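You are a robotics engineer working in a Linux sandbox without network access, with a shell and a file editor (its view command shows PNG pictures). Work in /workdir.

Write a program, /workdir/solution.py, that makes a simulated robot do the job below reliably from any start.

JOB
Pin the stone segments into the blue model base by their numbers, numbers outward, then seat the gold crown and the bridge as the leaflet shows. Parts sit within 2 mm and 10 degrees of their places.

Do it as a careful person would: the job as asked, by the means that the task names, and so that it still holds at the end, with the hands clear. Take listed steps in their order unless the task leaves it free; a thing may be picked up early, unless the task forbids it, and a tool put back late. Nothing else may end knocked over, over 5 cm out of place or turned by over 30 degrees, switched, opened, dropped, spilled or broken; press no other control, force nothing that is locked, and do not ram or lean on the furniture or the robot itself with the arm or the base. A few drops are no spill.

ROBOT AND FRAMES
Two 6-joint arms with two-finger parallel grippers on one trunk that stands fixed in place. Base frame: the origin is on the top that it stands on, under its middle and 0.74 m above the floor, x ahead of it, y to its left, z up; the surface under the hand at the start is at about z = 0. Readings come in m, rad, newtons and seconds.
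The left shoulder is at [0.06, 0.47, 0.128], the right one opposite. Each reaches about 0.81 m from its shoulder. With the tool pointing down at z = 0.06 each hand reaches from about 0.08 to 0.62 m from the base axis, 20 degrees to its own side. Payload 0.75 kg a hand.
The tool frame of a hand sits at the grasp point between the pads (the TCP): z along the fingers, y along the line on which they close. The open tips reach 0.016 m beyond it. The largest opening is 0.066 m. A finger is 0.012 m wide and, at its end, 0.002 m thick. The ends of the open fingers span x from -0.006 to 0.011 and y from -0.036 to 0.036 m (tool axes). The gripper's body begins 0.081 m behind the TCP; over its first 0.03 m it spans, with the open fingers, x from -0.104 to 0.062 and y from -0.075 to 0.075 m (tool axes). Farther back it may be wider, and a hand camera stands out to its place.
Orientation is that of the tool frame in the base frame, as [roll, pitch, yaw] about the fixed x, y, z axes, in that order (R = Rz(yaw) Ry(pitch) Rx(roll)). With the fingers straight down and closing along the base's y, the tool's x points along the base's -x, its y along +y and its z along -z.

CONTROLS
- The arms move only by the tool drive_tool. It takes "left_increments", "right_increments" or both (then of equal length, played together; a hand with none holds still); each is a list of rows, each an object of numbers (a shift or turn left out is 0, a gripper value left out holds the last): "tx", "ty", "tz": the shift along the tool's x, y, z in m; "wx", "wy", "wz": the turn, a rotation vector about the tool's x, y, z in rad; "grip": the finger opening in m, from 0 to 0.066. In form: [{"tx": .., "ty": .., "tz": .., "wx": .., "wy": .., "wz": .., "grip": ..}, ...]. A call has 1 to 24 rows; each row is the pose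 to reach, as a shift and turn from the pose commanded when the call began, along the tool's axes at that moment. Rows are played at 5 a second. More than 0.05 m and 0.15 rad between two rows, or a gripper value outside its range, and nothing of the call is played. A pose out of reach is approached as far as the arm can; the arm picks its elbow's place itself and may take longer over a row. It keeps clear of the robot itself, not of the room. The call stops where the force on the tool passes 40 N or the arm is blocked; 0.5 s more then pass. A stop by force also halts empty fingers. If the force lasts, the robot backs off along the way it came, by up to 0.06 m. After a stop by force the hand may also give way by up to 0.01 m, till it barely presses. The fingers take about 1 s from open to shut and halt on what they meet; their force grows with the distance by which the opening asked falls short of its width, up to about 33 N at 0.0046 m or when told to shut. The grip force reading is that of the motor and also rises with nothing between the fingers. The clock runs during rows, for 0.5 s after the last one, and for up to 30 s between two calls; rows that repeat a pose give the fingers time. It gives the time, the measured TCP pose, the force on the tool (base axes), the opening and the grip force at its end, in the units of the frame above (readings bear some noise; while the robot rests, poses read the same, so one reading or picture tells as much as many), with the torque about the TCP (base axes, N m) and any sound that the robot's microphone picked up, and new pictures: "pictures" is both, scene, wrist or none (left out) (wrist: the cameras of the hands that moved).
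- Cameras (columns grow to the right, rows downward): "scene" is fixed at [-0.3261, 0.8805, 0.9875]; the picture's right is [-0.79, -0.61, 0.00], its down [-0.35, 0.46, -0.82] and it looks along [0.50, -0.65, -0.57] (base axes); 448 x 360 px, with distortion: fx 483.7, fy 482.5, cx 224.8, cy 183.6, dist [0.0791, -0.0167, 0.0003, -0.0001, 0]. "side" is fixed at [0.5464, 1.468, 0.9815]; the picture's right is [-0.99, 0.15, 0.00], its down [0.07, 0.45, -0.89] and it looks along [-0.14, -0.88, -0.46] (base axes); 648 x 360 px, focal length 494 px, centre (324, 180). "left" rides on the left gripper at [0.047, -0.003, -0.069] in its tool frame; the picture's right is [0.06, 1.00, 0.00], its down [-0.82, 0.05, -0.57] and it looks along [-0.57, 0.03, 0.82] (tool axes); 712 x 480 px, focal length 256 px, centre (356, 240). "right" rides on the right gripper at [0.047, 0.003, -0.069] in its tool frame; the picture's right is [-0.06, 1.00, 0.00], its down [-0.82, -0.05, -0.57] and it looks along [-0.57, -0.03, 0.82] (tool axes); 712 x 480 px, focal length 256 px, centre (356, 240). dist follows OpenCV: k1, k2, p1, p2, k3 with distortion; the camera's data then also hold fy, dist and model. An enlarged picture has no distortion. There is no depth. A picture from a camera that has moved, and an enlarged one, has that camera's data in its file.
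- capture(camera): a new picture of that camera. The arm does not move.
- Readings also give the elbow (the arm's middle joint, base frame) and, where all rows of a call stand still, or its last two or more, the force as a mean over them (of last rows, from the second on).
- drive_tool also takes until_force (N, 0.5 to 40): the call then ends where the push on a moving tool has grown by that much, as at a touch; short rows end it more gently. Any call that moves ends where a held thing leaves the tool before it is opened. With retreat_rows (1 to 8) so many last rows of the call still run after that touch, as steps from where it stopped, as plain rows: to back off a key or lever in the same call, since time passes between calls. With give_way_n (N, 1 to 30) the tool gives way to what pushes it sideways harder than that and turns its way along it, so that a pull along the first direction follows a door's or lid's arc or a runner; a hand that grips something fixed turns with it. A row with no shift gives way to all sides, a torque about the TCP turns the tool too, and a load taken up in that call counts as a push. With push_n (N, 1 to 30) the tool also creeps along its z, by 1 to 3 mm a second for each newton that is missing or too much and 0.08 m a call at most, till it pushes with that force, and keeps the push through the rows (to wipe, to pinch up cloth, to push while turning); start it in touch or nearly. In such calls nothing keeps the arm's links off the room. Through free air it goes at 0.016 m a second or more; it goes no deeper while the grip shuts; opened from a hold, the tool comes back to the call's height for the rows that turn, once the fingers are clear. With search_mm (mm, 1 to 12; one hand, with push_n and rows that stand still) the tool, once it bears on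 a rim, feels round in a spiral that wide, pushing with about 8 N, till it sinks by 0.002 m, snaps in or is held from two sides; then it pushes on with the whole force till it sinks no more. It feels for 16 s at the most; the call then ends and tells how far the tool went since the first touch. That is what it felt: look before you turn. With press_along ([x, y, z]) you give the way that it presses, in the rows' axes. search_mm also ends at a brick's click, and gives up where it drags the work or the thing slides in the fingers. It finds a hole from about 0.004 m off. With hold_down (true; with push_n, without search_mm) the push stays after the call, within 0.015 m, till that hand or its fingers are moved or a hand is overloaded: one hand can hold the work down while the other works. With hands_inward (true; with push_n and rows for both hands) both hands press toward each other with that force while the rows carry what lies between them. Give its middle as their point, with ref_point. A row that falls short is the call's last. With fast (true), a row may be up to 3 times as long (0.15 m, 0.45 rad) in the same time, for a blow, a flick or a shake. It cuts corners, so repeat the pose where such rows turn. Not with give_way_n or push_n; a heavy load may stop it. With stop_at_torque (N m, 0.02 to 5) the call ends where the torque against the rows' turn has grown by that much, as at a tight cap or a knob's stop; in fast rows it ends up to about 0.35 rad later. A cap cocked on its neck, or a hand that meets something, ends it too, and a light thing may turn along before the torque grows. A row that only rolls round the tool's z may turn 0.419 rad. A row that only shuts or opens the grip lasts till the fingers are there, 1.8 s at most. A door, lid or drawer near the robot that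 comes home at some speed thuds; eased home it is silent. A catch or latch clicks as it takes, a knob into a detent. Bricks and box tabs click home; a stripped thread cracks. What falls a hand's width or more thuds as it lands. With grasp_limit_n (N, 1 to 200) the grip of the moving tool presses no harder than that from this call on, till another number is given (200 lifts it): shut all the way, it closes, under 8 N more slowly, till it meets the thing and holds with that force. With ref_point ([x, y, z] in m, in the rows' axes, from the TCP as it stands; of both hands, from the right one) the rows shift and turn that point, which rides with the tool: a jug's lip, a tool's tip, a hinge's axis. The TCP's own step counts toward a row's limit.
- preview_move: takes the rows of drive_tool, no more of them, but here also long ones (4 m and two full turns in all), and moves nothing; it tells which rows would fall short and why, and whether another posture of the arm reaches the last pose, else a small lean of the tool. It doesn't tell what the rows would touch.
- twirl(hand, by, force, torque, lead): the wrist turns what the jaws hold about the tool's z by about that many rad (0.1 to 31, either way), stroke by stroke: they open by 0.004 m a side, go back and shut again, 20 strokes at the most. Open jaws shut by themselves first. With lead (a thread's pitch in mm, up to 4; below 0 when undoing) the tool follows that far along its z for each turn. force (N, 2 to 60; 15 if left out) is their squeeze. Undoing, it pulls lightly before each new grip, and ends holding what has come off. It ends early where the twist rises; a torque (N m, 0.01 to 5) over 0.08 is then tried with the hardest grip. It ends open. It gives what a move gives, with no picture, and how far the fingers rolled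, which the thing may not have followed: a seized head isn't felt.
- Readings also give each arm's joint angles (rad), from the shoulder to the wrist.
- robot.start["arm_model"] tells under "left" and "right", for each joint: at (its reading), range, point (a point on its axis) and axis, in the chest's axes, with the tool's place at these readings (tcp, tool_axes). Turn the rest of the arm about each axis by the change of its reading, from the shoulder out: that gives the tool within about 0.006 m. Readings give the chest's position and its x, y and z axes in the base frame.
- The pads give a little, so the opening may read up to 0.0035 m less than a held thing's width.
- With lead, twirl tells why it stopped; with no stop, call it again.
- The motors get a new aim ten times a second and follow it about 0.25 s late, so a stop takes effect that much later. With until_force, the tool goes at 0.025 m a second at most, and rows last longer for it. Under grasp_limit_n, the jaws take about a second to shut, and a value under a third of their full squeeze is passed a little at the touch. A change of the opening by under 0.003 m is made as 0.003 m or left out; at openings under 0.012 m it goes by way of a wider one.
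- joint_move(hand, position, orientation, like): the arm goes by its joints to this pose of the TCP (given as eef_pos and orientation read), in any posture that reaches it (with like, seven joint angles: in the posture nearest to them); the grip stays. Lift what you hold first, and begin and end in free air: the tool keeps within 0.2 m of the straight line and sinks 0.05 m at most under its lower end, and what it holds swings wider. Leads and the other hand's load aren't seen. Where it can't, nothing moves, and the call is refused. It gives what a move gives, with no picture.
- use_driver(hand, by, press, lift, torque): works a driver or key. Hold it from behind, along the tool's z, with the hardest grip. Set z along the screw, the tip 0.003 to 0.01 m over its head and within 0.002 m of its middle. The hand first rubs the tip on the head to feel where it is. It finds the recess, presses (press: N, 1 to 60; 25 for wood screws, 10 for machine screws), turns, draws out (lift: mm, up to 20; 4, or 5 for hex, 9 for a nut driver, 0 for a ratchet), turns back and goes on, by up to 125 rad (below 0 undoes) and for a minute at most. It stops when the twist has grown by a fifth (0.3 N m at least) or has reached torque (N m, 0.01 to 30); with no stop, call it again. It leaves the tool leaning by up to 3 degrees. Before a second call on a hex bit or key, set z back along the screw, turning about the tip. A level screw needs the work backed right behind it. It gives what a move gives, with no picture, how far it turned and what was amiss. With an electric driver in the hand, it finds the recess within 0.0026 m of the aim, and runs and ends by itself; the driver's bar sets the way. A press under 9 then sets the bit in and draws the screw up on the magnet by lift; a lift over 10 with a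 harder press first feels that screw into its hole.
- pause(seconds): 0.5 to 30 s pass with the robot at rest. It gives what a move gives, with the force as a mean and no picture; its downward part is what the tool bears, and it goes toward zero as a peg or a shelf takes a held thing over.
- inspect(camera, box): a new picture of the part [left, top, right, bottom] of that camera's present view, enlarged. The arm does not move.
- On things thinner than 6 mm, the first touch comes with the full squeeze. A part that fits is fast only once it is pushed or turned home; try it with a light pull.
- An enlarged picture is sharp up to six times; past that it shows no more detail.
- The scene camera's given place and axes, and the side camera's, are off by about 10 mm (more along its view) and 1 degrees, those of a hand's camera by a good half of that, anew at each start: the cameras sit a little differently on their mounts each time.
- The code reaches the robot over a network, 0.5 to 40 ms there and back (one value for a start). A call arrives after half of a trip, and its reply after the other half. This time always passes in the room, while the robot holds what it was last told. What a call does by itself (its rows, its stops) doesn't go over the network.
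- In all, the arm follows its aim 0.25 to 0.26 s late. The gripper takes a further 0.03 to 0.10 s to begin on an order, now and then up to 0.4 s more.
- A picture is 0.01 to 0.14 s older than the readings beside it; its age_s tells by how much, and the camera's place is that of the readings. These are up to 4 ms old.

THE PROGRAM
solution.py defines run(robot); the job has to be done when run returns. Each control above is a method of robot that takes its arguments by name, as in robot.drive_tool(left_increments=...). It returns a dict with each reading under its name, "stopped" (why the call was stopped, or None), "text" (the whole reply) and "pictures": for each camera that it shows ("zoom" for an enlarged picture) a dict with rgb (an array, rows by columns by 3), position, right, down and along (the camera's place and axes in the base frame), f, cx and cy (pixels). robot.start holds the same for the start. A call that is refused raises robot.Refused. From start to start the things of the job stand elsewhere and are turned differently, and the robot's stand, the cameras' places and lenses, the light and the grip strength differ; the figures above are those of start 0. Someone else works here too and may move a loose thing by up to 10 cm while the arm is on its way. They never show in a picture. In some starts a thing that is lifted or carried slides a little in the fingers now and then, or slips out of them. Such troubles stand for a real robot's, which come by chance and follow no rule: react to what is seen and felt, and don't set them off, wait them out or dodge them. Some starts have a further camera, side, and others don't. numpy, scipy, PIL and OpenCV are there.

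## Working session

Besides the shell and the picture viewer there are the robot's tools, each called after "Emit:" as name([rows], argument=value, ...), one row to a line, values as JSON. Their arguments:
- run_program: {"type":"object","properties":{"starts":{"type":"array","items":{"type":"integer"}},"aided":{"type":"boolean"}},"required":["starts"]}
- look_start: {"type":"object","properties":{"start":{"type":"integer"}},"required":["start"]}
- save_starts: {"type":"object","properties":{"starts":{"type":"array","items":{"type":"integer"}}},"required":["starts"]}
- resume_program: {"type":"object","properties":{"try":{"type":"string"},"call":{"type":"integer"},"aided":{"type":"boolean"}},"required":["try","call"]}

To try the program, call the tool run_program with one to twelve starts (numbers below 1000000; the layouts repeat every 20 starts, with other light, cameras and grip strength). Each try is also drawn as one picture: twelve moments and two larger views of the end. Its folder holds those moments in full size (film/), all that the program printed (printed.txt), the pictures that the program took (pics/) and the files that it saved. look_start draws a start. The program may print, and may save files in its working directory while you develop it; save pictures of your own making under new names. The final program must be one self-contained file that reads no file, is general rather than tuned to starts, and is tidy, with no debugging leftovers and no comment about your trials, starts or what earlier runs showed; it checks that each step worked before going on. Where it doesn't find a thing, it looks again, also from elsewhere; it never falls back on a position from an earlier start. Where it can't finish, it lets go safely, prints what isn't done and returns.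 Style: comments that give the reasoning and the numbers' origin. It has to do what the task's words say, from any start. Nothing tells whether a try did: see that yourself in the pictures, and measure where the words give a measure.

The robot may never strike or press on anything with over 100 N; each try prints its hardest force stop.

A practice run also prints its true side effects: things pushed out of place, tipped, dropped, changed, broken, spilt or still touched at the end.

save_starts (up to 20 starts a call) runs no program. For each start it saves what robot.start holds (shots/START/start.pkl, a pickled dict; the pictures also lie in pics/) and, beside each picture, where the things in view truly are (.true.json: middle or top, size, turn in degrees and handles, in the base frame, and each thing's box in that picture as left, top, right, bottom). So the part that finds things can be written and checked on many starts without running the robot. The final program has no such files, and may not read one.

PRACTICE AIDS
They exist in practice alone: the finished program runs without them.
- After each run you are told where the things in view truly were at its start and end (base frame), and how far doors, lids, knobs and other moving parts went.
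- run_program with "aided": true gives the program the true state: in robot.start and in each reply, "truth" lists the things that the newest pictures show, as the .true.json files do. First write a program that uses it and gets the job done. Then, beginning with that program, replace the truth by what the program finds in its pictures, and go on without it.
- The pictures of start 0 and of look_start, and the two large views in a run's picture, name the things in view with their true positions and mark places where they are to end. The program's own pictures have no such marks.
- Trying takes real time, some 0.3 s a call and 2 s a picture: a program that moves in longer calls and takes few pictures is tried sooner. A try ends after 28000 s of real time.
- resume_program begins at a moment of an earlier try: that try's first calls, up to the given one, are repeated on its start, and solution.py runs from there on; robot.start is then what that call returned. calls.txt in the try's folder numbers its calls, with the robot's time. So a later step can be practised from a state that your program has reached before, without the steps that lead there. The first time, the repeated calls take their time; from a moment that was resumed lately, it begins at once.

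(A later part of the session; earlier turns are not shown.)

```bash
cd /workdir/dev; cat src/c_solids.py src/d_models.py src/d_parts.py src/d_robot_model.py
```

```text
# ---------------------------------------------------------------------------
# Solid models: what the camera's edges are matched with
# ---------------------------------------------------------------------------

class Loft:
    """A solid skinned over rings of corners (rings x corners x 3, in mm).

    Faces that meet at more than `crease` show an edge; else only the outline shows.
    `trust` weighs its edges in a fit: low where the model is only a likeness.
    """

    def __init__(self, rings, paint, crease=20 * DEG, trust=1.0, spacing=0.7):
        rings = np.asarray(rings, float) * MM
        self.paint, self.trust = paint, trust
        self.corners = rings.reshape(-1, 3)
        hull = ConvexHull(self.corners)
        self.outer_corners = self.corners[hull.vertices]
        self.planes = np.unique(hull.equations.round(6), axis=0)

        beside = np.roll(rings, -1, axis=1)
        sides = unit(np.cross(beside[1:] - rings[:-1], rings[1:] - beside[:-1]))
        caps = unit(np.cross(rings, beside).sum(1))
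        faces = np.concatenate([np.broadcast_to(-caps[0], (1,) + sides.shape[1:]), sides,
                                np.broadcast_to(caps[-1], (1,) + sides.shape[1:])])
        faces = faces * np.sign(caps[0] @ (rings[-1] - rings[0]).mean(0))
        pairs = [(rings, beside, faces[:-1], faces[1:]),
                 (rings[:-1], rings[1:], np.roll(faces[1:-1], 1, axis=1), faces[1:-1])]
        start, end, one, other = (np.concatenate([p[i].reshape(-1, 3) for p in pairs]) for i in range(4))
        sharp = (one * other).sum(1) < np.cos(crease)
        self.samples = edge_samples(start, end, one, other, sharp, spacing * MM)


def edge_samples(start, end, one, other, sharp, spacing):
    """Rows of point, direction, the two faces' normals and sharpness, evenly along edges."""
    counts = np.maximum(np.round(np.linalg.norm(end - start, axis=1) / spacing), 1).astype(int)
    edge = np.repeat(np.arange(len(start)), counts)
    along = np.concatenate([(np.arange(n) + 0.5) / n for n in counts])[:, None]
    points = start[edge] + along * (end - start)[edge]
    return np.column_stack([points, unit(end - start)[edge], one[edge], other[edge], sharp[edge]])


class Shape:
    """A rigid thing: lofts, and outlines (mm) that are cut into its upper faces."""

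    def __init__(self, lofts, outlines=()):
        self.lofts = lofts
        blocks = [loft.samples for loft in lofts]
        for outline in np.asarray(outlines, float) * MM:
            up = np.tile([0.0, 0.0, 1.0], (len(outline), 1))
            blocks.append(edge_samples(outline, np.roll(outline, -1, axis=0), up, up, np.ones(len(up)), 0.7 * MM))
        samples = np.concatenate(blocks)
        self.points, self.directions, self.one, self.other = np.split(samples[:, :12], 4, axis=1)
        self.sharp = samples[:, 12] > 0
        self.owner = np.concatenate([np.full(len(b), i if i < len(lofts) else 0) for i, b in enumerate(blocks)])
        self.trust = np.array([loft.trust for loft in lofts])[self.owner]
        corners = np.concatenate([loft.outer_corners for loft in lofts])
        self.hull = ConvexHull(corners)
        self.corners = corners[self.hull.vertices]
        self.middle = (corners.min(0) + corners.max(0)) / 2
        self.radius = np.linalg.norm(corners - self.middle, axis=1).max()

    def shown_edges(self, eye):
        """The samples that show from a point in its own axes, and the way across each edge."""
        sight = eye - self.points
        front_one, front_other = (self.one * sight).sum(1) > 0, (self.other * sight).sum(1) > 0
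        shown = np.flatnonzero((front_one != front_other) | (self.sharp & front_one))
        for index, loft in enumerate(self.lofts):
            shown = shown[(self.owner[shown] == index) | ~hidden_by(loft, eye, self.points[shown], -0.05 * MM)]
        across = np.where(self.sharp[shown, None], np.cross(self.directions[shown], sight[shown]),
                          self.one[shown] + self.other[shown])
        return shown, unit(across)


def hidden_by(loft, eye, points, margin):
    """Which points the loft's hull, grown by a margin, hides from the eye."""
    at_eye = loft.planes[:, :3] @ eye + loft.planes[:, 3] - margin
    rate = (points - eye) @ loft.planes[:, :3].T
    crossing = -at_eye / np.where(rate == 0, 1e-12, rate)
    enters = np.where(rate < 0, crossing, 0).max(1)
    return enters < np.where(rate >= 0, crossing, 1).min(1).clip(max=1)


def rectangle(length, width, z):
    return [(length / 2 * i, width / 2 * j, z) for i, j in ((1, 1), (-1, 1), (-1, -1), (1, -1))]


def rounded(length, width, corner, z):
    """A ring like a rectangle with its corners cut."""
    half = [(length / 2, width / 2 - corner), (length / 2 - corner, width / 2),
            (corner - length / 2, width / 2), (-length / 2, width / 2 - corner)]
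    return [(side * x, side * y, z) for side in (1, -1) for x, y in half]


def box(x, y, z, paint="black", spacing=8.0):
    """The box that spans the ranges x, y and z (mm)."""
    return Loft([[(x[i], y[j], level) for i, j in ((1, 1), (0, 1), (0, 0), (1, 0))] for level in z], paint, spacing=spacing)


def circle(radius, z, x=0.0, y=0.0, corners=12):
    """A ring of corners that encloses a circle."""
    angles = np.arange(corners) * 2 * np.pi / corners
    radius = radius / np.cos(np.pi / corners)
    return np.column_stack([x + radius * np.cos(angles), y + radius * np.sin(angles), np.full(corners, z)])


@dataclass(eq=False)
class Thing:
    """A shape in its place, and how far the arm is to stay from it."""
    shape: Shape
    pose: np.ndarray
    margin: float = 3 * MM

    @property
    def middle(self):
        return carry(self.pose, self.shape.middle)

    def distances(self, points, reach):
        """How far points lie outside of it (a little less by its corners), up to `reach`."""
        found = np.full(len(points), reach)
        near = np.flatnonzero(((points - self.middle) ** 2).sum(1) < (self.shape.radius + reach) ** 2)
        if len(near):
            local = carry(inverse(self.pose), points[near])
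            for loft in self.shape.lofts:
                found[near] = np.minimum(found[near], (local @ loft.planes[:, :3].T + loft.planes[:, 3]).max(1))
        return found


def clearances(points, things, reach=15 * MM):
    """The room (up to `reach`) between each point and the nearest thing, beyond that thing's margin."""
    flat = points.reshape(-1, 3)
    low, high, found = flat.min(0), flat.max(0), np.full(len(flat), reach)
    for thing in things:
        if np.linalg.norm(thing.middle - np.clip(thing.middle, low, high)) < thing.shape.radius + reach + thing.margin:
            found = np.minimum(found, thing.distances(flat, reach + thing.margin) - thing.margin)
    return found.reshape(points.shape[:-1])


BASE_TOP = 30 * MM
SLOT_SIZE = (3.3, 7.54)
# The middle (mm) of each of the base's slots 1 to 9, and the way outward there (degrees).
SLOT_PLACES = [(-26.87, 18.13, -175.9), (-25.63, 7.94, -169.3), (-20.51, -7.27, -152.9),
               (-7.88, -19.97, -111.9), (6.93, -20.33, -70.9), (18.27, -11.12, -33.6),
               (23.21, -1.04, -19.8), (25.54, 7.52, -11.1), (26.84, 17.72, -4.3)]
# A segment's axes: the origin where the pin leaves the stone, y outward, z up to the teeth.
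SLOTS = {number: shift(x * MM, y * MM, 0) @ turn("z", (angle - 90) * DEG)
         for number, (x, y, angle) in enumerate(SLOT_PLACES, 1)}
HALF_OUTLINE = [(11.11, -39.26), (29.25, -29.19), (44.39, -1.93), (44.39, 30.32), (37.35, 35.39)]
BASE_OUTLINE = HALF_OUTLINE + [(-x, y) for x, y in reversed(HALF_OUTLINE)]


def slot_outline(pose):
    return carry(pose, np.array(rectangle(*SLOT_SIZE, 0)) * MM) / MM


BLUE_BLOCK = Shape([Loft([[(x, y, z) for x, y in BASE_OUTLINE] for z in (-14, 0)], "blue", spacing=1.5)])
BASE_FACE = Shape([Loft([[(x, y, z) for x, y in BASE_OUTLINE] for z in (-0.05, 0)], "blue", spacing=1.5)],
                  [slot_outline(pose) for pose in SLOTS.values()])
# With the dark disc under it, as high as the studs on that.
BASE = Shape(BLUE_BLOCK.lofts + [Loft([circle(58, z, corners=16) for z in (-30, -7)], "dark", spacing=50)])

RACK_TOP, RACK_PITCH = 18 * MM, 34 * MM


class Rack(Shape):
    """A white bar with a row of slots; its origin is the middle of its top."""

    def __init__(self, count):
        self.length = count * RACK_PITCH + 4 * MM
        self.slots = [shift((i - (count - 1) / 2) * RACK_PITCH, 0, 0) for i in range(count)]
        super().__init__([Loft([rounded(self.length / MM, 40, 3, z) for z in (-RACK_TOP / MM, 0)], "white",
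                               crease=50 * DEG, spacing=1.5)], [slot_outline(pose) for pose in self.slots])


RACKS = [Rack(4), Rack(5)]
STAND_TOP = 10 * MM


# ---------------------------------------------------------------------------
# The parts (mm and degrees), fitted to close pictures of each from several sides
# ---------------------------------------------------------------------------

# Half of the stone's cross-section, as (y, z): under teeth, under a stump, and in the gap.
PROFILE = [(8.1, 0.0), (8.1, 11.05), (5.35, 17.0)]
DIE_PROFILE = [(8.1, 0.0), (8.1, 11.1), (5.3, 16.2)]
GAP_PROFILE = [(8.1, 0.0), (8.1, 11.1), (3.6, 15.4)]
# The pin's sections: thickness, width and z.
PIN = [(2.8, 6.9, 0.0), (2.8, 6.9, -7.0), (1.2, 4.1, -11.05)]
# Kinds of tooth: half length, half width, height, how square each side view is, and the plan.
TEETH = {"molar": (4.5, 5.1, 6.7, 5.8, 4.8, 3.5), "premolar": (3.1, 4.3, 6.85, 4.7, 4.5, 2.6),
         "canine": (3.45, 3.7, 8.1, 2.85, 1.4, 2.25), "central": (3.65, 3.1, 7.9, 8.0, 0.9, 2.85),
         "lateral": (2.8, 3.1, 7.9, 7.5, 0.9, 2.8)}
# The stumps' sections: length, width and z.
STUMPS = {"large": [(5.55, 6.3, 16.2), (3.95, 4.7, 20.35)], "small": [(4.15, 5.15, 16.2), (2.7, 3.8, 20.3)]}
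# Each segment's two cut faces (x, y and turn), and what stands on it (kind, x, y and turn).
CUTS = {1: ((-4.4, -0.05, 2.4), (4.45, 0.0, -1.4)), 2: ((-4.8, -0.15, 4.6), (4.85, -0.15, -4.3)),
        3: ((-10.05, -1.4, 19.8), (10.3, -1.1, -11.5)), 4: ((-6.95, -1.2, 20.7), (7.0, -1.2, -20.4)),
        5: ((-6.95, -1.25, 20.9), (7.0, -1.2, -20.1)), 6: ((-6.8, -0.75, 10.4), (6.8, -0.75, -15.6)),
        7: ((-3.4, -0.1, 4.4), (3.45, -0.1, -3.9)), 8: ((-4.4, -0.1, 3.2), (4.45, -0.15, -5.0)),
        9: ((-4.85, -0.05, 1.8), (4.85, -0.1, -2.9))}
TOPS = {1: [("molar", 0.0, 0.0, 0.0)], 2: [("large", 0.0, 0.0, 0.0)],
        3: [("premolar", 7.35, -0.55, -8.0), ("premolar", 0.45, -0.1, -1.0), ("canine", -6.85, -0.7, 11.0)],
        4: [("lateral", 4.2, -0.45, -12.0), ("central", -3.35, -0.3, 10.0)],
        5: [("central", 3.35, -0.3, -10.0), ("lateral", -4.2, -0.45, 12.0)],
        6: [("canine", 3.55, -0.15, -6.0), ("premolar", -3.75, -0.3, 6.0)],
        7: [("small", 0.0, 0.0, 0.0)], 8: [], 9: [("large", 0.0, 0.0, 0.0)]}
# The crown and the bridge's three teeth: sections (half length, half width, z) from the rim up.
MOLAR_CAP = [(4.55, 4.8, 0.0), (4.95, 5.35, 3.5), (4.8, 5.1, 5.65), (4.35, 4.4, 7.2), (2.7, 2.8, 7.9)]
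CAPS = {2: MOLAR_CAP, 9: MOLAR_CAP,
        7: [(3.15, 3.95, 0.0), (3.35, 4.45, 3.6), (3.3, 4.15, 5.65), (2.9, 3.6, 7.1), (1.8, 3.0, 7.9)],
        8: [(4.2, 4.75, 0.0), (4.55, 5.35, 3.5), (4.5, 5.0, 5.75), (4.0, 4.35, 7.3), (2.5, 2.7, 7.9)]}
# The stand: its plate's length, width and thickness, how high the posts reach, their
# lengths and widths, and where (x, y and turn) the crown and the bridge sit.
PLATE = (100.5, 40.1, 9.7, 22.0)
POSTS = {2: (8.0, 8.75), 7: (6.1, 7.8), 9: (8.0, 8.75)}
SEATS = {"crown": (28.2, 0.0, 0.0), "bridge": (-20.2, 0.0, 0.0)}


def placed(rings, x, y, angle):
    return carry(shift(x, y, 0) @ turn("z", angle * DEG), np.reshape(rings, (-1, 3))).reshape(np.shape(rings))


def oval(length, width, squareness, z):
    angles = (np.arange(16) + 0.5) * np.pi / 8
    ring = np.column_stack([np.cos(angles), np.sin(angles)])
    ring /= (abs(ring) ** squareness).sum(1, keepdims=True) ** (1 / squareness)
    return np.column_stack([ring * (length, width), np.full(16, z)])


def stone_body(profile, cuts):
    """The cross-section, swept in an arc from one cut face through the pin's axis to the other."""
    ring = [(0, y, z) for y, z in profile] + [(0, -y, z) for y, z in reversed(profile)]
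    arc = np.polyfit((-1, 0, 1), (cuts[0], (0, 0, 0), cuts[1]), 2)
    return Loft([placed(ring, *np.polyval(arc, along)) for along in np.linspace(-1, 1, 5)], "stone")


def top_piece(kind, x, y, angle):
    if kind in STUMPS:
        return Loft(placed([rounded(length, width, 0.5, z) for length, width, z in STUMPS[kind]], x, y, angle),
                    "red", crease=60 * DEG, trust=0.7)
    length, width, height, square_x, square_y, plan = TEETH[kind]
    rings = [oval(length * np.sqrt(1 - (0.98 * share) ** square_x), width * np.sqrt(1 - (0.98 * share) ** square_y),
                  plan, PROFILE[2][1] + share * height) for share in (0, 0.3, 0.55, 0.75, 0.9, 1)]
    return Loft(placed(rings, x, y, angle), "stone", crease=np.pi, trust=0.4, spacing=1.2)


def segment_shape(number):
    return Shape([stone_body(GAP_PROFILE if number == 8 else DIE_PROFILE if number in (2, 7, 9) else PROFILE, CUTS[number]),
                  Loft([rectangle(*section) for section in PIN], "brass", crease=15 * DEG)] +
                 [top_piece(*top) for top in TOPS[number]])


# Each cap covers the segments with these numbers, and has the axes of the middle one.
COVERS = {"crown": (2,), "bridge": (7, 8, 9)}


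def over_segment(name, number, rings):
    """Rings that are given over a segment, in the axes of the cap that covers it."""
    covered = COVERS[name]
    pose = inverse(SLOTS[covered[len(covered) // 2]]) @ SLOTS[number]
    return placed(rings, *pose[:2, 3] / MM, heading(pose) / DEG)


def cap_shape(name):
    return Shape([Loft(over_segment(name, number, [oval(length, width, 3.2, z) for length, width, z in CAPS[number]]),
                       "gold" if name == "crown" else "white", crease=np.pi) for number in COVERS[name]])


def stand_shape():
    length, width, top, post_top = PLATE
    posts = [placed(over_segment(name, number, [rectangle(*POSTS[number], z) for z in (top, post_top)]), *SEATS[name])
             for name in COVERS for number in COVERS[name] if number in POSTS]
    return Shape([Loft([rounded(length, width, 2.5, z) for z in (1, top)], "dark", crease=50 * DEG, spacing=1.5)] +
                 [Loft(rings, "black") for rings in posts])


SEGMENTS = {number: segment_shape(number) for number in CUTS}
PARTS = {**SEGMENTS, **{name: cap_shape(name) for name in COVERS}}
STAND = stand_shape()
ON_STAND = {name: shift(x * MM, y * MM, PLATE[3] * MM) @ turn("z", angle * DEG) for name, (x, y, angle) in SEATS.items()}
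ON_BASE = {**SLOTS, "crown": SLOTS[2] @ shift(0, 0, DIE_PROFILE[2][1] * MM), "bridge": SLOTS[8] @ shift(0, 0, DIE_PROFILE[2][1] * MM)}

# The numbers on the outer faces, in squares of half a millimetre, centred 5.6 mm above the foot.
DIGIT_ROWS = """
    ....++.... ...+##+... ...+##+... .....+++.. .++#####+. ....+++... .########. ...+##+... ...+##+...
    ..+###+... .+######+. ..######+. ....+###.. .#######+. ..+#####.. .########. .+######+. .+######..
    .#####+... .###..###. .###..###. ....####.. .##+...... .+##+.##+. ......+##. .###..###. .###.+##+.
    .#..##+... .##...+##. .##...+##. ...+#+##.. .##+...... .##+...+.. ......##+. .##+..+##. .##...+##.
    ....##+... ......+##. ......+##. ...##.##.. .##++++... .##....... .....+##.. .##+..+##. .##...+##.
    ....##+... ......##+. ....+###.. ..##..##.. .#######.. .##+####.. .....##... ..######.. .##+..+##.
    ....##+... ....+###.. ....###+.. .+#+..##.. .###++###. .###++###. ....##+... ..+#####.. .###++###.
    ....##+... ...+###... .....+###. .##...##.. .++...+##. .##+..+##. ...+##.... .##+..+##. ..####+##.
    ....##+... ..+##+.... .......##. +##+####++ .......##+ .##....##. ...###.... +##....##+ ...++..##.
    ....##+... .+##+..... .+#....##+ ########## .++....##+ .##+..+##. ...##+.... +##....##+ ..+...+##.
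    ....##+... .###...... .###..+##. ......##+. .##+..###. .###..###. ...##..... .##+..+##. .###.+##+.
    .########. +########+ .+######+. ......##.. .+######+. ..######+. ..+##..... .+######+. .+######..
    .++++++++. .########. ..++##++.. ......##.. ..++##+... ...+##+... ..+++..... ...+##+... ...+#++...
""".split()
DIGITS = {number: np.array([[".+#".index(mark) for mark in row] for row in DIGIT_ROWS[number - 1::9]], np.float32)
          for number in SEGMENTS}


# ---------------------------------------------------------------------------
# The robot's own shapes (mm), measured in the hand cameras' pictures
# ---------------------------------------------------------------------------

WIDE_OPEN = 66 * MM
FINGER_TIP = np.array([3.8, 0, 15.3]) * MM      # the middle of the tips' edge, in the tool's axes
# Sections of a finger: z, least and greatest x, inner and outer face beyond half the opening.
FINGER_SECTIONS = [(15.3, -1.26, 8.86, 0.0, 1.56), (-12, -10.8, 14.3, 2.9, 13.6),
                   (-54, -30, 32, 5.0, 28), (-75, -30, 32, 5.0, 28)]
HAND_BODY = [box((-25, 25), (-76, 76), (-105, -75)),        # the fingers' rail
             box((47, 69), (-10, 14), (-89, -67)),          # the camera
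             box((-110, -25), (-23, 23), (-150, -103)),     # the housing opposite
             box((-35, 45), (-35, 35), (-200, -105))]       # the gripper's motor


def finger_rings(opening, side, sections):
    return [[(x, side * (opening / MM / 2 + y), z) for x, y in ((low, inner), (high, inner), (high, outer), (low, outer))]
            for z, low, high, inner, outer in sections]


@lru_cache(maxsize=None)
def fingers(opening):
    """The fingers' ends, whose outline shows where the camera sits."""
    shape = Shape([Loft(finger_rings(opening, side, FINGER_SECTIONS[:2]), "black", crease=np.pi, spacing=1.0)
                   for side in (-1, 1)])
    # Where the model is cut off, the real fingers go on.
    shape.trust = shape.trust * (shape.points[:, 2] > (FINGER_SECTIONS[1][0] + 0.5) * MM)
    return shape


@lru_cache(maxsize=None)
def hand_shape(opening):
    return Shape([Loft(finger_rings(opening, side, FINGER_SECTIONS[:3]), "black", spacing=50) for side in (-1, 1)])


@lru_cache(maxsize=None)
def hand_points(opening):
    """Points all over the hand, closest together at the fingertips."""
    levels = [16.3, 13.5, 10, 7, 4, 0, -4, -8, -12, -18, -25, -33, -42, -54, -66]
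    # The fingers' stated width and length are a millimetre more all round than their outline shows.
    table = np.array(FINGER_SECTIONS[::-1]) + (1, -1, 1, 0, 0)
    sections = np.column_stack([np.interp(levels, table[:, 0], column) for column in table.T])
    rings = np.concatenate([finger_rings(opening, side, sections) for side in (-1, 1)]) * MM
    between = (rings + np.roll(rings, 1, axis=1)) / 2
    return np.concatenate([rings.reshape(-1, 3), between.reshape(-1, 3)] +
                          [part for loft in HAND_BODY for part in (loft.corners, loft.samples[:, :3])])


def allowance(points):
    """How much of the usual margin each point of the hand may use up: the tips are placed most exactly."""
    return 2.3 * MM * np.clip(1 - (FINGER_TIP[2] - points[:, 2]) / (50 * MM), 0, 1)


LINK_RADIUS = 45 * MM
FOOT_RADIUS = 108 * MM
# The margins are those from which preview_move lets the hand pass.
OWN_PARTS = [
    Thing(Shape([Loft([circle(FOOT_RADIUS / MM - 3, z, corners=16) for z in (0, 22)], "black", spacing=50)]),
          shift(*SHOULDER[:2], 0), 7 * MM),
    Thing(Shape([Loft([circle(60, 0), circle(55, 175)], "black", spacing=50)]), shift(*SHOULDER[:2], 0), 22 * MM),
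    Thing(Shape([Loft([circle(46, 0), circle(46, 45)], "black", spacing=50),
                 Loft([circle(36, 45), circle(32, 110), circle(32, 600, x=-150)], "black", spacing=50)]),
          np.eye(4), 4 * MM)]
```

```bash
cd /workdir/dev; cat src/e_vision.py src/f_colours.py src/i_calibration.py
```

```text
# ---------------------------------------------------------------------------
# Pictures, and fitting a model's edges to them
# ---------------------------------------------------------------------------

class Picture:
    """A picture of the hand camera and the camera's pose (x right, y down, z along)."""

    def __init__(self, data, pose):
        self.raw = data["rgb"]  # dev
        self.rgb = cv2.GaussianBlur(data["rgb"].astype(np.float32), (0, 0), 0.8)
        self.size = np.array(self.rgb.shape[1::-1])
        self.f, self.centre = data["f"], np.array([data["cx"], data["cy"]]) - 0.5
        self.pose = pose

    @property
    def eye(self):
        return self.pose[:3, 3]

    def pixels(self, points):
        local = (points - self.eye) @ self.pose[:3, :3]
        return self.centre + self.f * local[..., :2] / np.maximum(local[..., 2:], 1e-3)

    def rays(self, pixels):
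        flat = (np.asarray(pixels, float) - self.centre) / self.f
        return np.concatenate([flat, np.ones_like(flat[..., :1])], -1) @ self.pose[:3, :3].T

    def at_height(self, pixels, height):
        rays = self.rays(pixels)
        return self.eye + rays * (height - self.eye[2]) / np.minimum(rays[..., 2:], -1e-3)

    def scale_at(self, point):
        """Pixels per metre at a point."""
        return self.f / ((point - self.eye) @ self.pose[:3, 2])

    def holds(self, pixels, border=0):
        return ((pixels >= border) & (pixels <= self.size - 1 - border)).all(-1)


def sample(image, pixels):
    pixels = pixels.astype(np.float32)
    return cv2.remap(image, pixels[..., 0], pixels[..., 1], cv2.INTER_LINEAR, borderMode=cv2.BORDER_REPLICATE)


def spread(distance, angle):
    """A pose's covariance from standard deviations (each one number, or one per axis)."""
    return np.diag(np.concatenate([np.broadcast_to(distance, 3), np.broadcast_to(angle, 3)]) ** 2)


@dataclass
class Fit:
    """A pose with its covariance; `match` is the share of the model's edges that were found."""
    pose: np.ndarray
    cov: np.ndarray
    match: float = 0.0
    count: int = 0


def hidden(picture, points, blockers):
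    """Which points lie behind, or within half a millimetre of, any of some Things."""
    behind = np.zeros(len(points), bool)
    for blocker in blockers:
        back = inverse(blocker.pose)
        for loft in blocker.shape.lofts:
            behind |= hidden_by(loft, carry(back, picture.eye), carry(back, points), 0.5 * MM)
    return behind


class EdgeSearch:
    """The colour steps in a picture across the edges that a shape shows in a pose."""

    def __init__(self, picture, shape, pose, blockers):
        shown, across = shape.shown_edges(carry(inverse(pose), picture.eye))
        points = carry(pose, shape.points[shown])
        keep = picture.holds(picture.pixels(points), 3) & ~hidden(picture, points, blockers)
        self.picture, self.shown = picture, shown[keep]
        self.local, self.trust = shape.points[self.shown], shape.trust[self.shown]
        self.pixels = picture.pixels(points[keep])
        sight = unit(points[keep] - picture.eye)
        across = across[keep] @ pose[:3, :3].T
        across -= sight * (across * sight).sum(1, keepdims=True)
        self.normals = unit((across @ picture.pose[:3, :3])[:, :2])

    def scan(self, reach):
        """Finds the steps within so many pixels of each sample."""
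        steps = np.arange(-reach - 2, reach + 3.0)
        line = self.pixels[:, None] + steps[:, None] * self.normals[:, None]
        along = (self.normals[:, ::-1] * (1, -1))[:, None]
        colour = sum(sample(self.picture.rgb, line + k * along) for k in (-2, 0, 2)) / 3
        slope = np.linalg.norm(colour[:, 2:] - colour[:, :-2], axis=2)
        before, here, after = slope[:, :-2], slope[:, 1:-1], slope[:, 2:]
        # A step counts in full from about a tenth of the brightness on; 2 grey levels are grain.
        contrast = np.maximum(here - 2, 0) / (colour[:, 2:-2].mean(2) + 15)
        self.strength = np.where((here >= before) & (here > after), contrast / (contrast + 0.08), 0)
        self.offsets = steps[2:-2] + np.clip(0.5 * (before - after) / np.minimum(before - 2 * here + after, -1e-6), -1, 1)

    def motion(self, pose):
        """How far each sample lies across its edge in a pose, and the Jacobian of that."""
        picture = self.picture
        points = carry(pose, self.local)
        pixels = picture.pixels(points)
        depth = (points - picture.eye) @ picture.pose[:3, 2]
        inward = -(self.normals * (pixels - picture.centre)).sum(1)
        pull = np.column_stack([picture.f * self.normals, inward]) / depth[:, None] @ picture.pose[:3, :3].T
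        return ((pixels - self.pixels) * self.normals).sum(1), np.hstack([pull, np.cross(points - pose[:3, 3], pull)])

    def nearest(self, moved, width):
        """For each sample, the way to the best step about so many pixels off, and its weight."""
        miss = self.offsets - moved[:, None]
        worth = self.strength * np.exp(-0.5 * (miss / width) ** 2)
        best = worth.argmax(1)
        rows = np.arange(len(best))
        return miss[rows, best], worth[rows, best]

    def best_slide(self, reach):
        """The shift in the picture that lays the most samples on steps."""
        blur = max(1.0, reach / 12)
        worth = cv2.GaussianBlur(self.strength.astype(np.float32), (0, 0), blur, sigmaY=0.01)
        grid = np.arange(-reach, reach + 0.1, blur)
        slides = np.array([s for s in product(grid, grid) if np.hypot(*s) <= reach])
        column = np.round(slides @ self.normals.T).astype(int) + reach
        total = worth[np.arange(len(worth)), column] @ self.trust
        return slides[np.argmax(total * np.exp(-0.15 * (slides ** 2).sum(1) / reach ** 2))]


def fit_edges(picture, shape, prior, blockers=(), start=None, width=None):
    """The likeliest pose of a shape, given a prior Fit and the edges in a picture.

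    Blockers are the Things that may stand in front of it. The search begins at `start`
    and so many pixels wide, if these are given; else as the prior tells.
    """
    pose = prior.pose if start is None else start
    knowledge = np.linalg.inv(prior.cov)
    scale = picture.scale_at(pose[:3, 3])
    # Edges are found to half a pixel, and the models hold to about 0.08 mm.
    noise = np.hypot(0.5, 0.08 * MM * scale)
    cov = prior.cov
    for _ in range(3):
        search = EdgeSearch(picture, shape, pose, blockers)
        if len(search.shown) < 12:
            return Fit(prior.pose, prior.cov)
        moved, jacobian = search.motion(pose)
        if width is None:
            doubt = np.sqrt(np.einsum("ni,ij,nj->n", jacobian, cov, jacobian)).mean()
            width = np.clip(doubt, 2 * noise, 30)
            if start is None and doubt > 3 * noise:
                reach = int(min(3 * doubt, 90))
                search.scan(reach)
                slide = picture.pose[:3, :2] @ search.best_slide(reach) / scale
                pose = nudged(pose, np.r_[slide, 0, 0, 0])
                width = max(0.35 * width, 2 * noise)
                continue
        search.scan(int(3 * width + 2))
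        for _ in range(7):
            moved, jacobian = search.motion(pose)
            miss, worth = search.nearest(moved, width)
            # Neighbouring samples share their errors, so a whole outline counts as about 40.
            weight = worth * search.trust / np.hypot(noise, 0.3 * width) ** 2 * min(0.3, 80 / len(miss))
            cov = np.linalg.inv(knowledge + jacobian.T @ (weight[:, None] * jacobian))
            pose = nudged(pose, cov @ (jacobian.T @ (weight * miss) + knowledge @ step_between(pose, prior.pose)))
            width = max(0.8 * width, 1.5 * noise)
    worth = search.nearest(search.motion(pose)[0], 1.5 * noise)[1]
    return Fit(pose, cov, np.average(np.minimum(worth / 0.4, 1), weights=search.trust), len(worth))


# ---------------------------------------------------------------------------
# Colours, told apart by their tint against the table's, which cancels the light's cast
# ---------------------------------------------------------------------------

def tints(rgb):
    """The logarithms of red over green and of blue over green."""
    logs = np.log(rgb + 4)
    return np.stack([logs[..., 0] - logs[..., 1], logs[..., 2] - logs[..., 1]], -1)


def outline_mask(picture, points, grow=0):
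    """The pixels within the convex outline of points."""
    mask = np.zeros(picture.size[::-1], np.uint8)
    outline = cv2.convexHull(np.clip(picture.pixels(points) * 8, -1e5, 1e5).round().astype(np.int32))
    cv2.fillConvexPoly(mask, outline, 1, shift=3)
    if grow:
        cv2.polylines(mask, [outline], True, 1, int(2 * grow), shift=3)
    return mask > 0


def regions(mask, least=1):
    """The pixels (column, row) of each connected region of a mask, the largest first."""
    count, labels, stats, _ = cv2.connectedComponentsWithStats(mask.astype(np.uint8))
    found = []
    for label in sorted(range(1, count), key=lambda i: -stats[i, 4]):
        left, top, width, height, area = stats[label]
        if area >= least:
            found.append(np.argwhere(labels[top:top + height, left:left + width] == label)[:, ::-1] + (left, top))
    return found


def all_pixels(picture):
    return np.stack(np.meshgrid(*map(np.arange, picture.size)), -1)


def opened(mask, size=3):
    return cv2.morphologyEx(mask.astype(np.uint8), cv2.MORPH_OPEN, np.ones((size, size), np.uint8)) > 0


def hand_mask(picture):
    """The pixels that the fingers and their load cover, with a wide rim."""
    mask = np.zeros(picture.size[::-1], bool)
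    for corners in [loft.corners for loft in hand_shape(round(picture.opening, 3)).lofts] + [picture.load]:
        if len(corners):
            mask |= outline_mask(picture, carry(picture.hand, corners), 3 * MM * picture.f / 0.1)
    if picture.opening < 55 * MM:
        # Then the knuckles show on both sides, from about 30 degrees off the fingers' direction on.
        rays = picture.rays(all_pixels(picture)) @ picture.hand[:3, :3]
        mask |= (-rays[..., 0] > 0.55 * rays[..., 2]) & (abs(rays[..., 1]) > 0.25 * rays[..., 2])
    return mask


def table_tint(picture):
    """The middle tint of the table, which fills most of the ground in front of the robot."""
    ground = picture.at_height(all_pixels(picture), 0)
    near = (abs(ground[..., :2] - (0.25, -0.25)) < (0.13, 0.25)).all(-1) & ~hand_mask(picture)
    return np.median(tints(picture.rgb[near]), axis=0)


class Colours:
    """A picture's pixels by kind.

    Against the table, grey and white are tinted about (0.12, 0.05), the stone (0.35, -0.38),
    brass (0.25, -0.65), gold (0.3, -1.1), the stumps (0.9, 0) and the base (-0.15, 0.25).
    """

    def __init__(self, picture, tint):
        self.picture = picture
        red, blue = self.red, self.blueness = np.moveaxis(tints(picture.rgb) - tint, -1, 0)
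        self.free = ~hand_mask(picture)
        self.bright = picture.rgb.max(2)
        greenish = self.free & (np.hypot(red + 0.03, blue + 0.01) < 0.095)
        self.level = np.percentile(self.bright[greenish], 70) if greenish.sum() > 500 else np.median(self.bright)
        self.table = greenish & (self.bright > 0.3 * self.level)
        self.warm = (red - blue > 0.36) & (self.bright > 0.15 * self.level)
        self.blue = self.free & (blue - red > 0.25) & (red < -0.03) & (self.bright > 0.3 * self.level)
        grey = self.free & ~self.table & (np.hypot(red - 0.13, blue - 0.03) < 0.17)
        self.pale = grey & (self.bright > 0.85 * self.level)
        self.dark = grey & ~self.pale


# ---------------------------------------------------------------------------
# Calibration: where the camera and the fingers truly are
# ---------------------------------------------------------------------------

def whitened(step, cov):
    return np.linalg.solve(np.linalg.cholesky(cov), step)


def seen_from(pose, fit):
    """A fit in the axes of a pose."""
    back = inverse(pose)
    spin = np.kron(np.eye(2), back[:3, :3])
    return Fit(back @ fit.pose, spin @ fit.cov @ spin.T, fit.match, fit.count)


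def calibrate(arm, finger_views, base_views, base):
    """Finds the joints' offsets, the camera's mount and the base's pose.

    The views are Fits in the camera's axes, those of the base with the joints' readings.
    Constant offsets explain the readings' errors to about 0.3 mm and 0.15 degrees.
    Returns the base's pose and each view's misfit.
    """
    def unpack(x):
        return np.r_[0, x[:5]], nudged(arm.given_camera, x[5:11]), shift(*x[11:13], BASE_TOP) @ turn("z", x[13])

    def misfits(x):
        offsets, camera, place = unpack(x)
        # The stated errors: joints some degrees in all, the camera about 6 mm and 0.6 degrees.
        rows = [x[:5] / (2 * DEG), x[5:8] / (5 * MM), x[8:11] / (0.5 * DEG)]
        rows += [whitened(step_between(inverse(camera), fit.pose), fit.cov + spread(0.15 * MM, 0.1 * DEG))
                 for fit in finger_views]
        rows += [whitened(step_between(inverse(link_poses(reading + offsets)[3] @ camera) @ place, fit.pose),
                          fit.cov + spread(0.3 * MM, 0.15 * DEG)) for reading, fit in base_views]
        return np.concatenate(rows)

    guess = np.r_[arm.offsets[1:], step_between(arm.given_camera, arm.camera), base[:2, 3], heading(base)]
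    found = least_squares(misfits, guess, x_scale=0.003, loss="soft_l1", f_scale=2.0)
    arm.offsets, arm.camera, base = unpack(found.x)
    return base, np.linalg.norm(found.fun[11 + 6 * len(finger_views):].reshape(-1, 6), axis=1)


def find_fingers(arm):
    """The hand's pose in the camera's axes, from the fingers' outline; None if it is not clear."""
    shape = fingers(round(arm.opening, 4))
    tips = shape.corners[shape.corners[:, 2] > 0]
    picture = arm.look(carry(arm.pose, np.concatenate([tips + (x, y, 0) for x, y in product((-0.032, 0.018), (-0.025, 0.025))])))
    picture.pose = arm.camera
    dark = (picture.rgb.max(2) < 0.45 * np.percentile(picture.rgb.max(2), 70)).astype(np.float32)
    # The camera may sit a centimetre off, so the search starts where the fingers cover most that is dark.
    starts = [shift(x, y, z) for x, y in product(np.arange(-16, 16.1, 1.6) * MM, repeat=2) for z in (-5 * MM, 0, 5 * MM)]
    rim = EdgeSearch(picture, shape, np.eye(4), ())
    inward = -rim.normals * 1.2 * MM * picture.scale_at(FINGER_TIP)
    pixels = np.array([picture.pixels(carry(start, rim.local)) for start in starts])
    cover = (sample(dark, pixels + inward) - sample(dark, pixels - inward)) @ rim.trust
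    start = starts[np.argmax(cover)]
    fit = fit_edges(picture, shape, Fit(start, spread((2 * MM, 1.5 * MM, 4 * MM), 0.5 * DEG)))
    fit = fit_edges(picture, shape, Fit(fit.pose, spread(6 * MM, 2 * DEG)), start=fit.pose, width=3)
    return seen_from(picture.pose, fit) if fit.match > 0.75 else None
```

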